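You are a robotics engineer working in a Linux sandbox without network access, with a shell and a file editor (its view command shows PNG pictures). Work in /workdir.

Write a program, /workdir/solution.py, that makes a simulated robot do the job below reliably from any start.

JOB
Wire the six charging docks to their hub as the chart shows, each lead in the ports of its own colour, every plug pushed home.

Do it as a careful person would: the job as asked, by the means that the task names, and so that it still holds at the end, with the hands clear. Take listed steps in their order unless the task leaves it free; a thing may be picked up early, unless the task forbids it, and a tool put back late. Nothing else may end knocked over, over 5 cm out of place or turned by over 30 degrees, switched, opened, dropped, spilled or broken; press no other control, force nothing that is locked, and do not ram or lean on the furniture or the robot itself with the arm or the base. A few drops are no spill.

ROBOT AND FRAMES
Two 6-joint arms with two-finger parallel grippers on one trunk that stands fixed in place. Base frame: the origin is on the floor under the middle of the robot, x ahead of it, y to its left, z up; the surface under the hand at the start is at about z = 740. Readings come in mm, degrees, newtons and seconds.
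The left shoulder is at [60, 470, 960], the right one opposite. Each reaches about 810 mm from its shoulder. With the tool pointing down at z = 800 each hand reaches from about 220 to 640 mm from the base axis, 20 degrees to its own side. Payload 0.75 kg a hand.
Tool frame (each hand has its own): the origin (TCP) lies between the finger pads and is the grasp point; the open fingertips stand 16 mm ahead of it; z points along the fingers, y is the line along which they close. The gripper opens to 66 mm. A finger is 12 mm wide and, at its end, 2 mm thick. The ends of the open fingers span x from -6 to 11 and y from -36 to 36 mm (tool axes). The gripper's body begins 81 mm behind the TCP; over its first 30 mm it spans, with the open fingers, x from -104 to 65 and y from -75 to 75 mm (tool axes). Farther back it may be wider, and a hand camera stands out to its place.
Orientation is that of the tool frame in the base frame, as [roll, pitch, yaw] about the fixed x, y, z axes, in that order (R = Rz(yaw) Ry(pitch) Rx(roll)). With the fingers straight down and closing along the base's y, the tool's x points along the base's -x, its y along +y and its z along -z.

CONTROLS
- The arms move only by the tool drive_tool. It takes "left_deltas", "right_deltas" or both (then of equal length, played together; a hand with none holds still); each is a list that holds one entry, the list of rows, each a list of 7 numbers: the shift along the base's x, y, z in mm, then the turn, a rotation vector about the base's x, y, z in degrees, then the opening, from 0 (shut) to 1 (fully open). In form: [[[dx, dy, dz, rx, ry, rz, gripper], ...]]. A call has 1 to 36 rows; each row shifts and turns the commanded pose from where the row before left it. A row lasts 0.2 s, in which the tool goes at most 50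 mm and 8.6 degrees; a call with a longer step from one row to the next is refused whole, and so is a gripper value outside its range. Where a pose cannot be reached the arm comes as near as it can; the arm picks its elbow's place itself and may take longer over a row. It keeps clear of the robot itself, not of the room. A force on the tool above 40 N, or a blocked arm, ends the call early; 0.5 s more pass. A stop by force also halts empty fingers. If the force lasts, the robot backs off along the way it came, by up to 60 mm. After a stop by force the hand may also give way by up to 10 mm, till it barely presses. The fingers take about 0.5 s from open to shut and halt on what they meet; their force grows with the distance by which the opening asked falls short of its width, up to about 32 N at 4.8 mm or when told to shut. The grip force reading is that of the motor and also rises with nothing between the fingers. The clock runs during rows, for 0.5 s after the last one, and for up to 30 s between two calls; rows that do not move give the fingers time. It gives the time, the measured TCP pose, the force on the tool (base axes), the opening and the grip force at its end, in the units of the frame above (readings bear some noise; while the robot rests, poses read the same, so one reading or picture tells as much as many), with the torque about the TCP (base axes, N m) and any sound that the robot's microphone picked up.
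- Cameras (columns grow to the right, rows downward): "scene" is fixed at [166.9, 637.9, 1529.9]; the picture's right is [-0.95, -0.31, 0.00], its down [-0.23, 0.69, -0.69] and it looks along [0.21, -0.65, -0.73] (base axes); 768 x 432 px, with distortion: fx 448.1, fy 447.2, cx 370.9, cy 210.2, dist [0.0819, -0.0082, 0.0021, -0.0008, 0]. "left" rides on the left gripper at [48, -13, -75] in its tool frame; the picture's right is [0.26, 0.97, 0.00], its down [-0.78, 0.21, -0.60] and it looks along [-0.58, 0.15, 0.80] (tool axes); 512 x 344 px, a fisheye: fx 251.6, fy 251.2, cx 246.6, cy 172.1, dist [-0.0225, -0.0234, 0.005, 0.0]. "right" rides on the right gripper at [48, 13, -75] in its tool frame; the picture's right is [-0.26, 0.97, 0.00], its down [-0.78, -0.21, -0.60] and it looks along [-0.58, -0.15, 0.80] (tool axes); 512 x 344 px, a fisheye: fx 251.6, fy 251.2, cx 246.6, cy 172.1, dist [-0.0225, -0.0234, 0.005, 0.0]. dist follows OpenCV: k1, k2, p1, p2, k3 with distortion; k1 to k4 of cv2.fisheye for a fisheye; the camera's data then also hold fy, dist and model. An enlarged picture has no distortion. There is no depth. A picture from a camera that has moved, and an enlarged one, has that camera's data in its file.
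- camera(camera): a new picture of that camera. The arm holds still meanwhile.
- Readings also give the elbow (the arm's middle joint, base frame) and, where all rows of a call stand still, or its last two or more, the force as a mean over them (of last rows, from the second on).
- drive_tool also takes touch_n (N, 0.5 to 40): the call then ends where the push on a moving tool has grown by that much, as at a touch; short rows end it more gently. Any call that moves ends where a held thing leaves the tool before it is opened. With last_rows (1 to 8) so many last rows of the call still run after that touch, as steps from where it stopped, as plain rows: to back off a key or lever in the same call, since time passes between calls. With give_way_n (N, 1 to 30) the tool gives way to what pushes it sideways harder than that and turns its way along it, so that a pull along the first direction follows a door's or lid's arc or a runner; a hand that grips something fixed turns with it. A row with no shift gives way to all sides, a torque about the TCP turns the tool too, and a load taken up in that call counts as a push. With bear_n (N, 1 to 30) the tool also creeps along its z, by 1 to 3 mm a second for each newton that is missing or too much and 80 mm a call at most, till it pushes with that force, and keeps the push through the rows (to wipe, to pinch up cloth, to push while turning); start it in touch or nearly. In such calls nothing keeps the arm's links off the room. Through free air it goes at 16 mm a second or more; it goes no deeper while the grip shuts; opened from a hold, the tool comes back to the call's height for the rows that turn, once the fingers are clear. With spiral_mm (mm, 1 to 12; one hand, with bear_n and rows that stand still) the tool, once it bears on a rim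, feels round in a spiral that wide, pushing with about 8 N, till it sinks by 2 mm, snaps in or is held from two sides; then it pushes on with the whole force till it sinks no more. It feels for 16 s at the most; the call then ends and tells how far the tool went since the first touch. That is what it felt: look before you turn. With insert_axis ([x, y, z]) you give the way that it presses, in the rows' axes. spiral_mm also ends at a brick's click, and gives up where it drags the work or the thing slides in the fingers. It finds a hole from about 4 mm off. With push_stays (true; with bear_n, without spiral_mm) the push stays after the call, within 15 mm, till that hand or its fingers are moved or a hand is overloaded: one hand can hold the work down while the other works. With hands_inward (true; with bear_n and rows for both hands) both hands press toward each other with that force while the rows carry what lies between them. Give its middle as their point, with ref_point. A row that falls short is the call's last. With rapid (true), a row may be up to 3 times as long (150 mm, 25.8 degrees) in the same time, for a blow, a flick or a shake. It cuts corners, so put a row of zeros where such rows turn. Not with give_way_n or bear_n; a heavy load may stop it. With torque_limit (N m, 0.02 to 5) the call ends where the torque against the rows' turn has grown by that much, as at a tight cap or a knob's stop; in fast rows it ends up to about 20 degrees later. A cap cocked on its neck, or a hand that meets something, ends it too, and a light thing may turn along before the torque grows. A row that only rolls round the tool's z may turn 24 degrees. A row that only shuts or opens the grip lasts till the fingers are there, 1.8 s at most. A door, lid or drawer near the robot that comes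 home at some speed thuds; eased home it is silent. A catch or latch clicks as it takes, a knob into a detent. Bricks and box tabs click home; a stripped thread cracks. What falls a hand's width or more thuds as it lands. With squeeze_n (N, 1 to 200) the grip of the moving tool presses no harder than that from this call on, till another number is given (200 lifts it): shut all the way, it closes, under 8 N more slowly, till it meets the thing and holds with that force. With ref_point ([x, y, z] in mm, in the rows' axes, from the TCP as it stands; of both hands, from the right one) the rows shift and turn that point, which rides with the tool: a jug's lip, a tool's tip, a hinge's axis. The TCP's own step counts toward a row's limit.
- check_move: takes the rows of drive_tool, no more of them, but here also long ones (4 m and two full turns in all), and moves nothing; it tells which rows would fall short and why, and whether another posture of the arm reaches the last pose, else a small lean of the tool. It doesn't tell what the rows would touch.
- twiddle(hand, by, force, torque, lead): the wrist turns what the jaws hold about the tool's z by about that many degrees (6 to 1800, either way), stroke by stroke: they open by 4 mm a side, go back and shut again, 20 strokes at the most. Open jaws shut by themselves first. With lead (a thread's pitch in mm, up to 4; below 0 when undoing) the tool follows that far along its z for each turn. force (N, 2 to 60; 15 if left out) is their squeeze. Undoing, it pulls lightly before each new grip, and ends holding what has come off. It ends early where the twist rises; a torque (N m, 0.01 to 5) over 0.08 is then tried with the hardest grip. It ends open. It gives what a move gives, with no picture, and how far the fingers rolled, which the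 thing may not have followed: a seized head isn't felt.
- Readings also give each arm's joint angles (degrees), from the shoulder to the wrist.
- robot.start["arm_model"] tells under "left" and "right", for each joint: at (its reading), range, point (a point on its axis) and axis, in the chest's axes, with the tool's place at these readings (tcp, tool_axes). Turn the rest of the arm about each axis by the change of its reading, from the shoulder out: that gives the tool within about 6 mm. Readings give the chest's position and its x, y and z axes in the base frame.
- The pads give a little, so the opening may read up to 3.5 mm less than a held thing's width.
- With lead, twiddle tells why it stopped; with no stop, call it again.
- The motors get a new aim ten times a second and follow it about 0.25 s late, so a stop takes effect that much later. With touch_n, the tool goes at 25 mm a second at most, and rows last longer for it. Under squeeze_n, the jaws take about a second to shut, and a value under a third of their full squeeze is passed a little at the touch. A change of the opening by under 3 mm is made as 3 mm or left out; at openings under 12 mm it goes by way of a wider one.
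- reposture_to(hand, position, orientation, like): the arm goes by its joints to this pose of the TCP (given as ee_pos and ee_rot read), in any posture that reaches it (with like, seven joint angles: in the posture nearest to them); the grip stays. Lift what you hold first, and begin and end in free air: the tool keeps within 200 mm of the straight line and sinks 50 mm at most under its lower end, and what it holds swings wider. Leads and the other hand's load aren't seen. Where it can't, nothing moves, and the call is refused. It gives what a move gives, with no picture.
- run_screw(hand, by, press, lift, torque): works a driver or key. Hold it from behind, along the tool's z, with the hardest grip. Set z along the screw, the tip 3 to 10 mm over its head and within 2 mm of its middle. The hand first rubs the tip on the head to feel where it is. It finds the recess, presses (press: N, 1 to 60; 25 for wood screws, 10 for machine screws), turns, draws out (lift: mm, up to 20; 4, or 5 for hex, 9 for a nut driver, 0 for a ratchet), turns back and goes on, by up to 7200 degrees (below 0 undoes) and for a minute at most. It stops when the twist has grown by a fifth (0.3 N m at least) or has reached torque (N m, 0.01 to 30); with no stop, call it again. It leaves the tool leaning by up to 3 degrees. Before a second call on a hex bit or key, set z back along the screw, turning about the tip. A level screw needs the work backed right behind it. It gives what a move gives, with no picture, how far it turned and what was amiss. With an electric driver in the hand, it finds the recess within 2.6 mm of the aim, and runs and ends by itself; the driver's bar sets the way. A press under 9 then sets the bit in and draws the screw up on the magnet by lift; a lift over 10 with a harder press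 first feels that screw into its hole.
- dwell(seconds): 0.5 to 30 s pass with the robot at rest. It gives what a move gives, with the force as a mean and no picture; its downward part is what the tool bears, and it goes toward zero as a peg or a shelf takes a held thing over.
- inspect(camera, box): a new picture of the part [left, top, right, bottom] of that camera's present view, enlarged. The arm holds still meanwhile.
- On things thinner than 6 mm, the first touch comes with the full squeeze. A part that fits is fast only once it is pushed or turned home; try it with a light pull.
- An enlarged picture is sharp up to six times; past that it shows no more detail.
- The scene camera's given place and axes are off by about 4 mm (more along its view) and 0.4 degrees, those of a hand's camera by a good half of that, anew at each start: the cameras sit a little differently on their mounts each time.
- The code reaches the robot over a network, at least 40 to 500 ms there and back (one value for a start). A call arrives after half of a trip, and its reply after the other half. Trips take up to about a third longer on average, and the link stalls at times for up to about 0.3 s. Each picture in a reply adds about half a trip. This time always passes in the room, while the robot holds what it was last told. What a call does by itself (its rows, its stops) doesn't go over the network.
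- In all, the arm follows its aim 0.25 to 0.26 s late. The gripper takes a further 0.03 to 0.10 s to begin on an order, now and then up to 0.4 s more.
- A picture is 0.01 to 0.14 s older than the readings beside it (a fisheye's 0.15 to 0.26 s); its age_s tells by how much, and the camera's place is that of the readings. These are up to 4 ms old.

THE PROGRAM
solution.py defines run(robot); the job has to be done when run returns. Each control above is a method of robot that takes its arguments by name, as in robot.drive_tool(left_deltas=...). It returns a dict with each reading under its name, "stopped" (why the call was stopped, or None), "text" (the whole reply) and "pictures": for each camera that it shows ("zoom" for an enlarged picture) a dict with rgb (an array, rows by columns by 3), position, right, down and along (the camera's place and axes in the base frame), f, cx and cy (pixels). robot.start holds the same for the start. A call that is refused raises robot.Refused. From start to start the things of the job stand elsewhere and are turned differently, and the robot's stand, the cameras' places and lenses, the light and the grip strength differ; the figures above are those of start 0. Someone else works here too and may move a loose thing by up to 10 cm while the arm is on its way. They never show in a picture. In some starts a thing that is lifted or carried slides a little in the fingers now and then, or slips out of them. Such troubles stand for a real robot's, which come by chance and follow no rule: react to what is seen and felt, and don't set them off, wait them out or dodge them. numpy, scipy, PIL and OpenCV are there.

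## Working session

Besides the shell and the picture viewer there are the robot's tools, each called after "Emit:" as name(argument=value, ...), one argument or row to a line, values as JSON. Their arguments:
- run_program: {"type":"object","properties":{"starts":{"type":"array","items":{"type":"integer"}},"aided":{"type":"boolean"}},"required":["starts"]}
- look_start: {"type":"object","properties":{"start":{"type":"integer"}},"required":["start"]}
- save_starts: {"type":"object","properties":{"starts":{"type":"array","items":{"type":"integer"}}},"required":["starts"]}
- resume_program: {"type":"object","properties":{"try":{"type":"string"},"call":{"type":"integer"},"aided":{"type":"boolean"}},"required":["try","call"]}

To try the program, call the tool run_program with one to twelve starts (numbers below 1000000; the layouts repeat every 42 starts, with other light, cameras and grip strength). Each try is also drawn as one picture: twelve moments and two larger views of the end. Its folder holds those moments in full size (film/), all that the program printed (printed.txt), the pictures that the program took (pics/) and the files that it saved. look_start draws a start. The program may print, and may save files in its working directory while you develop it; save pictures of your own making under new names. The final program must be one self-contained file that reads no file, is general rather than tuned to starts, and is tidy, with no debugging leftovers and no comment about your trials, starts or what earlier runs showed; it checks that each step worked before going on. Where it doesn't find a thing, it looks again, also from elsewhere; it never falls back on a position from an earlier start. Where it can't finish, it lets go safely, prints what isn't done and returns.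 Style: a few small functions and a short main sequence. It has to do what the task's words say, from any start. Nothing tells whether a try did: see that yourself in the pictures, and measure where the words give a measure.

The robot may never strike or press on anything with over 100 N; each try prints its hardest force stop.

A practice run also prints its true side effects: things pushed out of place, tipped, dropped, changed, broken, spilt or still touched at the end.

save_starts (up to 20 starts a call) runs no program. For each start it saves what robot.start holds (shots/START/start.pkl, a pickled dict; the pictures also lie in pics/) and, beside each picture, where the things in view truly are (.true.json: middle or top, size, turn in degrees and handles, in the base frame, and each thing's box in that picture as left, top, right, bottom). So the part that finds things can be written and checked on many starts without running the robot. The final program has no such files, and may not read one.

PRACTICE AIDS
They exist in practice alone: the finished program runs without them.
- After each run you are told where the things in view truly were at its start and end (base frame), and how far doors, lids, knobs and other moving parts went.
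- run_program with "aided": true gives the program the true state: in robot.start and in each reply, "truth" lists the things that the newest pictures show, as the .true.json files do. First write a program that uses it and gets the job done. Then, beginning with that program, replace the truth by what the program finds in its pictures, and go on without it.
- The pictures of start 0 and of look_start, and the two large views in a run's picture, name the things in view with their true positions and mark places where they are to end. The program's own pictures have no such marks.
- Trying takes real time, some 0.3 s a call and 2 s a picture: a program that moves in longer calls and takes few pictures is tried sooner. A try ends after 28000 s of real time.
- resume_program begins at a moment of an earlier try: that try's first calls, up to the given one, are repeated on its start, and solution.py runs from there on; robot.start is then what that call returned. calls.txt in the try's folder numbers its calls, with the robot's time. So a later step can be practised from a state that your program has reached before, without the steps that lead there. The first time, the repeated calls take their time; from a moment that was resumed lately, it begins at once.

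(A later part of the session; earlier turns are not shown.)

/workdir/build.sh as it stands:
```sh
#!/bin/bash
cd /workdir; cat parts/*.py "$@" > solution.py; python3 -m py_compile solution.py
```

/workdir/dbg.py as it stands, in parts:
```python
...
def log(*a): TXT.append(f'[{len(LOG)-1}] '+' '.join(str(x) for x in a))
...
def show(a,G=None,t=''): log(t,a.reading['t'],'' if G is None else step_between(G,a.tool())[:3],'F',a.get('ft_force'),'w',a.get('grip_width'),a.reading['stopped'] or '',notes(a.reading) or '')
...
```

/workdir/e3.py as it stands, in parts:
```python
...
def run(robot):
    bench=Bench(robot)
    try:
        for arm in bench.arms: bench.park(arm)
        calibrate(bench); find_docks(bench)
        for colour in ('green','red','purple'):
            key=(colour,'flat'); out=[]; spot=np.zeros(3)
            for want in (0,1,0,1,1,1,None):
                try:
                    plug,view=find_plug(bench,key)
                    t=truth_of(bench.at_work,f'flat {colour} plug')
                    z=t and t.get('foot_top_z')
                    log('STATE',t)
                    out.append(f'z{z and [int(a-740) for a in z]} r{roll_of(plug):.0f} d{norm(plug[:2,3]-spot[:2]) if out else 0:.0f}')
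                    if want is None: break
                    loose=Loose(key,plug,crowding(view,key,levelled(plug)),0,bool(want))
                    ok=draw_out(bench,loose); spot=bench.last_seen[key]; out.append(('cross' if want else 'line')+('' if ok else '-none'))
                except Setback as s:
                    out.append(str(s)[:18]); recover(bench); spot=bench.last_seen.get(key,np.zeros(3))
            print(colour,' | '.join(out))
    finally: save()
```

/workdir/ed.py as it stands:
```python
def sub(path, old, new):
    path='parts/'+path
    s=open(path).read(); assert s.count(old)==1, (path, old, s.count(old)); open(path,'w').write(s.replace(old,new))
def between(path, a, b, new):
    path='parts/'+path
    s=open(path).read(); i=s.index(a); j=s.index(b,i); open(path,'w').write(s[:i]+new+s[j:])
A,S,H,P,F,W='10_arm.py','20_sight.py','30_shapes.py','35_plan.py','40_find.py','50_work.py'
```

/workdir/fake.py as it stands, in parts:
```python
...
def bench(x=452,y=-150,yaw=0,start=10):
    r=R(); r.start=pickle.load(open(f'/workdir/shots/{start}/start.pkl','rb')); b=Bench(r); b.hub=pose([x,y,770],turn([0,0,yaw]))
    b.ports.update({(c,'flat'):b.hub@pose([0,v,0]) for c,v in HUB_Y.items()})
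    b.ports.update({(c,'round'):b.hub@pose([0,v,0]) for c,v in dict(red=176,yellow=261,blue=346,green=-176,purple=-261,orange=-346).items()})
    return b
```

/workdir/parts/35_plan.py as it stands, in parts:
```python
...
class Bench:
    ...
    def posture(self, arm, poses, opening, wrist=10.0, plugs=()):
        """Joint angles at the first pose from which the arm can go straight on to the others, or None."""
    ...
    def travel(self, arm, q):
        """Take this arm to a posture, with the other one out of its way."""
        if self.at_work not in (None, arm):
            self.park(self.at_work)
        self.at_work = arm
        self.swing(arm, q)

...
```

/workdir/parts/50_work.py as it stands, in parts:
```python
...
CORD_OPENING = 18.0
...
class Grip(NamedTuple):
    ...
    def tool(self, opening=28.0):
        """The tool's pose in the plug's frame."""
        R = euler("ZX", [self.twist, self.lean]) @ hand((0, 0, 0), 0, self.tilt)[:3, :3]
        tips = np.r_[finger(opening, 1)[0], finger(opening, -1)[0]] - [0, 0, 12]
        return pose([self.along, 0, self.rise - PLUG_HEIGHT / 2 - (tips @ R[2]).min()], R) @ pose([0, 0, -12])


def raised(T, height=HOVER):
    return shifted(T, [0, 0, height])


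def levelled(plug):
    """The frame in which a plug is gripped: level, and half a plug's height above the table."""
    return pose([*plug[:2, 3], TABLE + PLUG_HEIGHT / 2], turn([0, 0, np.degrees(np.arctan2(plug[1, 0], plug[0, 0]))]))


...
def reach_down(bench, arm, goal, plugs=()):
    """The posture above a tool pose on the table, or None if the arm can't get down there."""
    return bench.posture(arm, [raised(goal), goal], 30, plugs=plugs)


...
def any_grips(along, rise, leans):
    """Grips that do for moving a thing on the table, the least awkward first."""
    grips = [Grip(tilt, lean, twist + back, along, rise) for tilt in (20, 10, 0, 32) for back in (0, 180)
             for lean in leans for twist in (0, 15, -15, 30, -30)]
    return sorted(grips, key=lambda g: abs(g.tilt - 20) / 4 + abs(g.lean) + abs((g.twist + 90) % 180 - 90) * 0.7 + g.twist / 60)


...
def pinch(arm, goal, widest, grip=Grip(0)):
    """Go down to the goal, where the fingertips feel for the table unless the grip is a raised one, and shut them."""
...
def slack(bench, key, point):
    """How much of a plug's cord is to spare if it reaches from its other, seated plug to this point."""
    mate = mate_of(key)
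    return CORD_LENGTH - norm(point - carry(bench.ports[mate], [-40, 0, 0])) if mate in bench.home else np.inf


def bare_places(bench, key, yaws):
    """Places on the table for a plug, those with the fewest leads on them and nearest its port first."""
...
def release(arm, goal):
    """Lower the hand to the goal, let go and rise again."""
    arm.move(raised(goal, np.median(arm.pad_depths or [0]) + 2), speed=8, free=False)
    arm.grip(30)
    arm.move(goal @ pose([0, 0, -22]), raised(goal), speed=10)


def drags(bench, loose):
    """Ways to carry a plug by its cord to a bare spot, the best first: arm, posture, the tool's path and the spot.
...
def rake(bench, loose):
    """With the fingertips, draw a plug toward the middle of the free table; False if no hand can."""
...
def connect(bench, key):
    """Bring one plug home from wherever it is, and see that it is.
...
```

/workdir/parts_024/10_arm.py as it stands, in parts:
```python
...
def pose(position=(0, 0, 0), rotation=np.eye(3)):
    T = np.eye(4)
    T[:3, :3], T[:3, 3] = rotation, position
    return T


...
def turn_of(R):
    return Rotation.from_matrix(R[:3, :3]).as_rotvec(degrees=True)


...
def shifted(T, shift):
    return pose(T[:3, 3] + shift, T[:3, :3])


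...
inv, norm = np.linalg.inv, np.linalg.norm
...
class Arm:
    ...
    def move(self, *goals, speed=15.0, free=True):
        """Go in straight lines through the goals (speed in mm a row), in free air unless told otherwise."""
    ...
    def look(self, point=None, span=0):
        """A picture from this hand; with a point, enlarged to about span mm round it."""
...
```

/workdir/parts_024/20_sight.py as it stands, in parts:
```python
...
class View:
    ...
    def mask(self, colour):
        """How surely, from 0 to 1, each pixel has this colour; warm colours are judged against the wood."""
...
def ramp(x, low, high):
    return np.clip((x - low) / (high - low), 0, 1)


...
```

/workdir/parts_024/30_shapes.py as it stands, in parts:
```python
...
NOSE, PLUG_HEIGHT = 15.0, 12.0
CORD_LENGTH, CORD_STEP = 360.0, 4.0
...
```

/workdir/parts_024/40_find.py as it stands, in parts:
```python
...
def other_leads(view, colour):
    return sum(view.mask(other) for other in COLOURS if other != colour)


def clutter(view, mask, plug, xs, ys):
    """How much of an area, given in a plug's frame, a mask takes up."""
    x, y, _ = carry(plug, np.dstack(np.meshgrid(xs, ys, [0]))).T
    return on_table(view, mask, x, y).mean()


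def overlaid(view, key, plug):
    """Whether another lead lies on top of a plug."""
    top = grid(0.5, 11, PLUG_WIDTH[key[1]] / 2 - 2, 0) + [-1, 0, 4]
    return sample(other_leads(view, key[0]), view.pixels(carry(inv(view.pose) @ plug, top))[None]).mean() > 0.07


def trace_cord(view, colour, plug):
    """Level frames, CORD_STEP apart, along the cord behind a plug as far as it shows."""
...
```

```bash
cd /workdir && cat > p1.py <<'E'
from ed import *
between(W,'def drags(','def rake(','''def drags(bench, loose):
    """Ways to slide a plug to a bare spot by its cord, the best first: arm, posture, both tool poses and the spot."""
    view, colour, plug = bench.overview, loose.key[0], levelled(loose.pose)
    cord, others = trace_cord(view, colour, plug), other_leads(view, colour)
    ways = [(place - plug)[:3, 3] for place in bare_places(bench, loose.key, [turn_of(inv(bench.hub) @ plug)[2]])[:40]]

    def cost(i):
        hidden = 1 - clutter(view, view.mask(colour), cord[i], np.arange(-6, 7), [0])
        return CORD_STEP * i + 200 * hidden + 1500 * clutter(view, others, cord[i], np.arange(-13, 14), np.arange(-15, 16))

    for i in sorted(range(4, len(cord), 2), key=cost)[loose.tries % 3:]:
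        behind, back = CORD_STEP * i + NOSE + 8, (cord[i] - plug)[:3, 3]
        ends = [(plug[:3, 3] + way, plug[:3, 3] + way + back + (way / norm(way) * behind - back) * ramp(behind, 40, 120))
                for way in sorted(ways, key=lambda way: way @ back < 0.3 * norm(way) * norm(back)) if norm(way) > 60]
        for grip, arm in product(any_grips(0, 0, (0, 7, -7)), bench.arms):
            goal = cord[i] @ grip.tool(CORD_OPENING) @ pose([0, -np.median(arm.pad_sides or [0]), 0])
            if reach_down(bench, arm, goal, bench.home) is None:
                continue
            for spot, end in ends:
                far = shifted(goal, end - cord[i][:3, 3] + [0, 0, 5])
                q = bench.posture(arm, [raised(goal), goal, far, raised(far)], 30, plugs=bench.home)
                if q is not None and slack(bench, loose.key, end) > behind:
                    log("DRAW", loose.key, arm.side, i, round(cost(i)), np.array(grip), cord[i][:3, 3], spot, end)  # DBG
                    yield arm, q, goal, far, spot


def draw_out(bench, loose):
    """Take a hemmed-in plug's cord where that lies free, and slide the plug out; False if no hand can.

    The hand stays low, since a cord keeps the kink that a dangling plug gives it.
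    """
    for arm, q, goal, far, spot in drags(bench, loose):
        bench.travel(arm, q)
        arm.grip(CORD_OPENING)
        TAG[0] = "cord"; arm.look()  # DBG
        pinch(arm, goal, 4.5)
        bench.last_seen[loose.key], lift = spot, np.median(arm.pad_depths or [0]) + 10
        arm.move(raised(goal, lift), raised(far, lift - 5), speed=7, free=False)
        show(arm, far, "drawn"); arm.look()  # DBG
        release(arm, far)
        return True
    return False


''')
E
python3 p1.py && python3 - <<'E'
s=open('/workdir/e3.py').read()
s=s.replace("for want in (0,1,0,1,1,1,None):","for want in (0,0,0,None):").replace("for colour in ('green','red','purple'):","""for key in (('orange','flat'),('orange','round')): connect(bench,key)
        for colour in ('green','red','purple'):""").replace("out.append(f'z{z","out.append(f'{\"OV \"*int(overlaid(view,key,levelled(plug)))}z{z")
open('/workdir/e3.py','w').write(s)
E
./build.sh dbg.py e3.py
```

```text
(no output)
```

Emit:
run_program(
  starts=[6,8,48,50,30,27],
  aided=true,
)

```text
start 6: the program ran to its end; ended at 447 s after 326 calls; force stops 0; side effects: none; picture: runs/026_start6/film.png
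truly, at the start (base frame, mm): blue lead middle [420.0, 246.0, 743.0]; flat blue plug middle [365.0, 82.0, 746.0], turned 175.0 degrees; round blue plug middle [393.0, 420.0, 746.0], turned -5.0 degrees; yellow lead middle [309.0, 137.0, 742.0]; flat yellow plug middle [295.0, -32.0, 746.0], turned 175.0 degrees; round yellow plug middle [322.0, 306.0, 746.0], turned -5.0 degrees; red lead middle [364.0, 148.0, 742.0]; flat red plug middle [345.0, -21.0, 746.0], turned 174.0 degrees; round red plug middle [383.0, 316.0, 746.0], turned -6.0 degrees; green lead middle [457.0, -365.0, 742.0]; flat green plug middle [431.0, -189.0, 746.0], turned 18.0 degrees; round green plug middle [535.0, -512.0, 746.0], turned -162.0 degrees; purple lead middle [270.0, -280.0, 742.0]; flat purple plug middle [276.0, -111.0, 746.0], turned -2.0 degrees; round purple plug middle [263.0, -450.0, 746.0], turned 178.0 degrees; orange lead middle [443.0, -278.0, 746.0]
truly, at the end (base frame, mm): blue lead middle [446.0, 266.0, 743.0]; flat blue plug middle [423.0, 104.0, 746.0], turned -164.0 degrees; round blue plug middle [393.0, 421.0, 746.0], turned -3.0 degrees; yellow lead middle [305.0, 137.0, 742.0]; flat yellow plug middle [295.0, -32.0, 746.0], turned 175.0 degrees; round yellow plug middle [322.0, 306.0, 746.0], turned -5.0 degrees; red lead middle [368.0, 204.0, 742.0]; flat red plug middle [399.0, 52.0, 746.0], turned 172.0 degrees; round red plug middle [383.0, 349.0, 746.0], turned -44.0 degrees; green lead middle [374.0, -266.0, 742.0]; flat green plug middle [354.0, -97.0, 746.0], turned 20.0 degrees; round green plug middle [458.0, -391.0, 746.0], turned -152.0 degrees; purple lead middle [214.0, -413.0, 733.0]; flat purple plug middle [305.0, -291.0, 746.0],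 turned -42.0 degrees; round purple plug middle [252.0, -540.0, 746.0], turned -131.0 degrees; orange lead middle [422.0, -255.0, 754.0]
green OV z[0, 12] r-0 d0 | line | z[0, 12] r-6 d15 | line | z[0, 12] r-4 d65 | line | z[0, 12] r-5 d6
red z[0, 12] r1 d0 | line | z[0, 12] r3 d20 | line | z[0, 12] r2 d36 | line | z[0, 12] r2 d12
purple z[0, 12] r-2 d0 | line | z[0, 12] r-4 d9 | line | z[0, 12] r-3 d9 | line | z[0, 12] r-7 d5
{'GRIP': 2, '  from': 2, 'SETBACK': 0, 'STOPPED': 0, 'PRESS': 0, 'lay down': 0, 'RAKE': 0, 'DRAW': 9, 'REFUSED': 0, 'snap': 2}

start 8: the program ran to its end; ended at 463 s after 314 calls; force stops 2, the hardest at 60 N; side effects: none; picture: runs/026_start8/film.png
truly, at the start (base frame, mm): blue lead middle [354.0, 54.0, 742.0]; flat blue plug middle [359.0, -116.0, 746.0], turned -178.0 degrees; round blue plug middle [349.0, 223.0, 746.0], turned 2.0 degrees; yellow lead middle [280.0, 51.0, 742.0]; flat yellow plug middle [277.0, -119.0, 746.0], turned 179.0 degrees; round yellow plug middle [283.0, 220.0, 746.0], turned -1.0 degrees; red lead middle [467.0, -26.0, 742.0]; flat red plug middle [457.0, -196.0, 746.0], turned 177.0 degrees; round red plug middle [477.0, 143.0, 746.0], turned -3.0 degrees; green lead middle [431.0, -440.0, 742.0]; flat green plug middle [440.0, -271.0, 746.0], turned -3.0 degrees; round green plug middle [422.0, -610.0, 746.0], turned 177.0 degrees; purple lead middle [307.0, -472.0, 742.0]; flat purple plug middle [301.0, -303.0, 746.0], turned 2.0 degrees; round purple plug middle [313.0, -642.0, 746.0], turned -178.0 degrees; orange lead middle [472.0, -527.0, 742.0]
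truly, at the end (base frame, mm): blue lead middle [354.0, 55.0, 742.0]; flat blue plug middle [355.0, -114.0, 746.0], turned 177.0 degrees; round blue plug middle [349.0, 223.0, 746.0], turned 2.0 degrees; yellow lead middle [280.0, 51.0, 742.0]; flat yellow plug middle [277.0, -119.0, 746.0], turned 179.0 degrees; round yellow plug middle [283.0, 220.0, 746.0], turned -1.0 degrees; red lead middle [421.0, -21.0, 742.0]; flat red plug middle [373.0, -177.0, 746.0], turned 180.0 degrees; round red plug middle [475.0, 132.0, 746.0], turned -10.0 degrees; green lead middle [444.0, -485.0, 742.0]; flat green plug middle [396.0, -319.0, 746.0], turned 6.0 degrees; round green plug middle [451.0, -652.0, 746.0], turned 163.0 degrees; purple lead middle [413.0, -586.0, 742.0]; flat purple plug middle [393.0, -443.0, 746.0], turned 32.0 degrees; round purple plug middle [305.0, -690.0, 746.0], turned 115.0 degrees; orange lead middle [417.0, -400.0, 759.0]
green OV z[0, 12] r-1 d0 | line | the right arm stop | the right arm stop | z[0, 13] r-2 d20
red z[0, 12] r3 d0 | line | z[0, 12] r3 d14 | line | z[0, 12] r2 d4 | line | z[0, 12] r4 d3
purple z[0, 12] r1 d0 | line | z[0, 12] r-4 d6 | line | z[0, 12] r-3 d24 | line | z[0, 12] r-3 d26
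{'GRIP': 2, '  from': 2, 'SETBACK': 0, 'STOPPED': 2, 'PRESS': 0, 'lay down': 0, 'RAKE': 0, 'DRAW': 7, 'REFUSED': 0, 'snap': 2}

start 48: the program ran to its end; ended at 534 s after 298 calls; force stops 2, the hardest at 40 N; side effects: none; picture: runs/026_start48/film.png
truly, at the start (base frame, mm): blue lead middle [420.0, 246.0, 743.0]; flat blue plug middle [365.0, 82.0, 746.0], turned 175.0 degrees; round blue plug middle [393.0, 420.0, 746.0], turned -5.0 degrees; yellow lead middle [309.0, 138.0, 742.0]; flat yellow plug middle [295.0, -32.0, 746.0], turned 175.0 degrees; round yellow plug middle [322.0, 306.0, 746.0], turned -5.0 degrees; red lead middle [364.0, 148.0, 742.0]; flat red plug middle [345.0, -21.0, 746.0], turned 174.0 degrees; round red plug middle [382.0, 316.0, 746.0], turned -6.0 degrees; green lead middle [457.0, -365.0, 742.0]; flat green plug middle [431.0, -189.0, 746.0], turned 18.0 degrees; round green plug middle [535.0, -512.0, 746.0], turned -162.0 degrees; purple lead middle [270.0, -280.0, 742.0]; flat purple plug middle [276.0, -111.0, 746.0], turned -2.0 degrees; round purple plug middle [264.0, -450.0, 746.0], turned 178.0 degrees; orange lead middle [443.0, -278.0, 746.0]
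truly, at the end (base frame, mm): blue lead middle [453.0, 253.0, 743.0]; flat blue plug middle [478.0, 77.0, 746.0], turned -147.0 degrees; round blue plug middle [393.0, 420.0, 746.0], turned -5.0 degrees; yellow lead middle [309.0, 138.0, 742.0]; flat yellow plug middle [295.0, -32.0, 746.0], turned 175.0 degrees; round yellow plug middle [322.0, 306.0, 746.0], turned -5.0 degrees; red lead middle [445.0, 210.0, 744.0]; flat red plug middle [362.0, 105.0, 746.0], turned 118.0 degrees; round red plug middle [377.0, 333.0, 746.0], turned 49.0 degrees; green lead middle [439.0, -234.0, 742.0]; flat green plug middle [403.0, -53.0, 746.0], turned 19.0 degrees; purple lead middle [265.0, -303.0, 742.0]; flat purple plug middle [377.0, -226.0, 746.0], turned -79.0 degrees; round purple plug middle [264.0, -450.0, 746.0], turned 178.0 degrees; orange lead middle [342.0, -403.0, 753.0]; flat orange plug middle [327.0, -452.0, 748.0], turned -102.0 degrees
green OV z[0, 12] r-5 d0 | line | the right arm stop | the right arm stop | the right arm stop
red z[0, 12] r1 d0 | line | z[0, 12] r2 d18 | line | z[0, 12] r1 d27 | line | z[0, 12] r0 d22
purple z[0, 12] r-2 d0 | line | z[0, 12] r-1 d27 | line | z[0, 12] r0 d5 | line | z[0, 12] r-1 d6
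{'GRIP': 2, '  from': 2, 'SETBACK': 0, 'STOPPED': 3, 'PRESS': 0, 'lay down': 0, 'RAKE': 0, 'DRAW': 7, 'REFUSED': 0, 'snap': 2}

start 50: the program ran to its end; ended at 489 s after 315 calls; force stops 2, the hardest at 46 N; side effects: none; picture: runs/026_start50/film.png
truly, at the start (base frame, mm): blue lead middle [354.0, 54.0, 742.0]; flat blue plug middle [359.0, -116.0, 746.0], turned -178.0 degrees; round blue plug middle [349.0, 223.0, 746.0], turned 2.0 degrees; yellow lead middle [280.0, 51.0, 742.0]; flat yellow plug middle [277.0, -119.0, 746.0], turned 179.0 degrees; round yellow plug middle [283.0, 220.0, 746.0], turned -1.0 degrees; red lead middle [467.0, -26.0, 742.0]; flat red plug middle [457.0, -196.0, 746.0], turned 177.0 degrees; round red plug middle [477.0, 143.0, 746.0], turned -3.0 degrees; green lead middle [431.0, -440.0, 742.0]; flat green plug middle [440.0, -271.0, 746.0], turned -3.0 degrees; round green plug middle [422.0, -610.0, 746.0], turned 177.0 degrees; purple lead middle [307.0, -472.0, 742.0]; flat purple plug middle [301.0, -303.0, 746.0], turned 2.0 degrees; round purple plug middle [313.0, -642.0, 746.0], turned -178.0 degrees; orange lead middle [472.0, -527.0, 742.0]
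truly, at the end (base frame, mm): blue lead middle [354.0, 54.0, 742.0]; flat blue plug middle [355.0, -115.0, 746.0], turned 176.0 degrees; round blue plug middle [349.0, 223.0, 746.0], turned 2.0 degrees; yellow lead middle [280.0, 51.0, 742.0]; flat yellow plug middle [277.0, -119.0, 746.0], turned 179.0 degrees; round yellow plug middle [283.0, 220.0, 746.0], turned -1.0 degrees; red lead middle [415.0, -21.0, 742.0]; flat red plug middle [373.0, -179.0, 746.0], turned 178.0 degrees; round red plug middle [475.0, 131.0, 746.0], turned -15.0 degrees; green lead middle [387.0, -483.0, 742.0]; flat green plug middle [342.0, -315.0, 746.0], turned -4.0 degrees; round green plug middle [439.0, -649.0, 746.0], turned -173.0 degrees; purple lead middle [396.0, -608.0, 745.0]; flat purple plug middle [400.0, -466.0, 749.0], turned 36.0 degrees; round purple plug middle [284.0, -723.0, 746.0], turned 128.0 degrees; orange lead middle [417.0, -399.0, 756.0]
green OV z[0, 12] r-1 d0 | line | the right arm stop | z[0, 13] r-2 d24 | line | z[0, 14] r-0 d17
red z[0, 12] r5 d0 | line | z[0, 12] r2 d14 | line | z[0, 12] r2 d5 | line | z[0, 12] r3 d4
purple z[0, 12] r11 d0 | the right arm stop | z[0, 12] r-2 d1 | line | z[2, 16] r1 d8 | line | z[0, 18] r6 d6
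{'GRIP': 2, '  from': 2, 'SETBACK': 0, 'STOPPED': 2, 'PRESS': 0, 'lay down': 0, 'RAKE': 0, 'DRAW': 8, 'REFUSED': 0, 'snap': 2}

start 30: the program ran to its end; ended at 483 s after 332 calls; force stops 0; side effects: none; picture: runs/026_start30/film.png
truly, at the start (base frame, mm): blue lead middle [378.0, 100.0, 742.0]; flat blue plug middle [368.0, -70.0, 746.0], turned 177.0 degrees; round blue plug middle [388.0, 269.0, 746.0], turned -3.0 degrees; yellow lead middle [326.0, 127.0, 742.0]; flat yellow plug middle [322.0, -43.0, 746.0], turned 179.0 degrees; round yellow plug middle [330.0, 296.0, 746.0], turned -1.0 degrees; red lead middle [438.0, 148.0, 742.0]; flat red plug middle [407.0, -20.0, 746.0], turned 170.0 degrees; round red plug middle [468.0, 314.0, 746.0], turned -10.0 degrees; green lead middle [418.0, -292.0, 742.0]; flat green plug middle [416.0, -123.0, 746.0], turned 1.0 degrees; round green plug middle [420.0, -462.0, 746.0], turned -179.0 degrees; purple lead middle [357.0, -416.0, 742.0]; flat purple plug middle [297.0, -258.0, 746.0], turned 21.0 degrees; round purple plug middle [418.0, -575.0, 746.0], turned -159.0 degrees; orange lead middle [463.0, -370.0, 742.0]
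truly, at the end (base frame, mm): blue lead middle [376.0, 99.0, 742.0]; flat blue plug middle [368.0, -70.0, 746.0], turned 177.0 degrees; round blue plug middle [388.0, 269.0, 746.0], turned -3.0 degrees; yellow lead middle [326.0, 127.0, 742.0]; flat yellow plug middle [322.0, -43.0, 746.0], turned 179.0 degrees; round yellow plug middle [330.0, 296.0, 746.0], turned -1.0 degrees; red lead middle [470.0, 239.0, 742.0]; flat red plug middle [403.0, 98.0, 746.0], turned 160.0 degrees; round red plug middle [441.0, 376.0, 746.0], turned 41.0 degrees; green lead middle [459.0, -388.0, 742.0]; flat green plug middle [399.0, -231.0, 746.0], turned 22.0 degrees; round green plug middle [449.0, -550.0, 746.0], turned 153.0 degrees; purple lead middle [440.0, -475.0, 742.0]; flat purple plug middle [390.0, -340.0, 746.0], turned 44.0 degrees; round purple plug middle [406.0, -630.0, 746.0], turned 173.0 degrees; orange lead middle [437.0, -306.0, 759.0]
green z[0, 12] r-5 d0 | line | z[0, 12] r-4 d8 | line | z[0, 12] r-3 d11 | line | z[0, 12] r-3 d8
red z[0, 12] r2 d0 | line | z[1, 16] r-0 d5 | line | z[0, 12] r1 d5 | line | z[0, 12] r4 d7
purple z[0, 12] r-0 d0 | line | z[0, 12] r-6 d26 | line | z[0, 12] r-2 d15 | line | z[0, 12] r-3 d32
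{'GRIP': 2, '  from': 2, 'SETBACK': 0, 'STOPPED': 0, 'PRESS': 0, 'lay down': 0, 'RAKE': 0, 'DRAW': 9, 'REFUSED': 0, 'snap': 2}

start 27: the program ran to its end; ended at 465 s after 315 calls; force stops 0; side effects: none; picture: runs/026_start27/film.png
truly, at the start (base frame, mm): blue lead middle [374.0, 215.0, 742.0]; flat blue plug middle [380.0, 45.0, 746.0], turned -178.0 degrees; round blue plug middle [368.0, 385.0, 746.0], turned 2.0 degrees; yellow lead middle [283.0, 221.0, 742.0]; flat yellow plug middle [274.0, 51.0, 746.0], turned 177.0 degrees; round yellow plug middle [292.0, 390.0, 746.0], turned -3.0 degrees; red lead middle [449.0, 158.0, 742.0]; flat red plug middle [462.0, -12.0, 746.0], turned -176.0 degrees; round red plug middle [435.0, 327.0, 746.0], turned 4.0 degrees; green lead middle [407.0, -222.0, 742.0]; flat green plug middle [411.0, -53.0, 746.0], turned -1.0 degrees; round green plug middle [403.0, -392.0, 746.0], turned 179.0 degrees; purple lead middle [350.0, -332.0, 757.0]; flat purple plug middle [310.0, -170.0, 749.0], turned -74.0 degrees; round purple plug middle [407.0, -491.0, 747.0], turned -66.0 degrees; orange lead middle [341.0, -281.0, 742.0]
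truly, at the end (base frame, mm): blue lead middle [374.0, 252.0, 743.0]; flat blue plug middle [300.0, 105.0, 746.0], turned 143.0 degrees; round blue plug middle [371.0, 411.0, 746.0], turned 22.0 degrees; yellow lead middle [282.0, 221.0, 742.0]; flat yellow plug middle [273.0, 51.0, 746.0], turned -179.0 degrees; round yellow plug middle [292.0, 390.0, 746.0], turned -3.0 degrees; red lead middle [427.0, 250.0, 742.0]; flat red plug middle [395.0, 140.0, 746.0], turned -161.0 degrees; round red plug middle [448.0, 354.0, 746.0], turned 35.0 degrees; green lead middle [419.0, -254.0, 743.0]; flat green plug middle [404.0, -124.0, 746.0], turned -17.0 degrees; round green plug middle [434.0, -408.0, 746.0], turned 169.0 degrees; purple lead middle [445.0, -242.0, 746.0]; flat purple plug middle [347.0, -120.0, 746.0], turned -127.0 degrees; round purple plug middle [419.0, -393.0, 746.0], turned -21.0 degrees; orange lead middle [430.0, -208.0, 754.0]
green z[0, 12] r-3 d0 | line | z[-1, 15] r-3 d12 | line | z[0, 12] r-2 d54 | line | z[0, 14] r0 d35
red z[0, 12] r3 d0 | line | z[0, 12] r1 d17 | line | z[0, 12] r0 d9 | line | z[0, 12] r1 d7
purple z[0, 12] r2 d0 | line | z[0, 12] r2 d33 | line | z[0, 13] r1 d2 | line | z[0, 12] r0 d2
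{'GRIP': 2, '  from': 2, 'SETBACK': 0, 'STOPPED': 0, 'PRESS': 0, 'lay down': 0, 'RAKE': 0, 'DRAW': 9, 'REFUSED': 0, 'snap': 2}
```

```bash
cd /workdir && wc -l parts/*.py && cat build.sh
```

```text
  217 parts/10_arm.py
  152 parts/20_sight.py
   40 parts/30_shapes.py
  100 parts/35_plan.py
  234 parts/40_find.py
  533 parts/50_work.py
 1276 total
#!/bin/bash
cd /workdir; cat parts/*.py "$@" > solution.py; python3 -m py_compile solution.py
```

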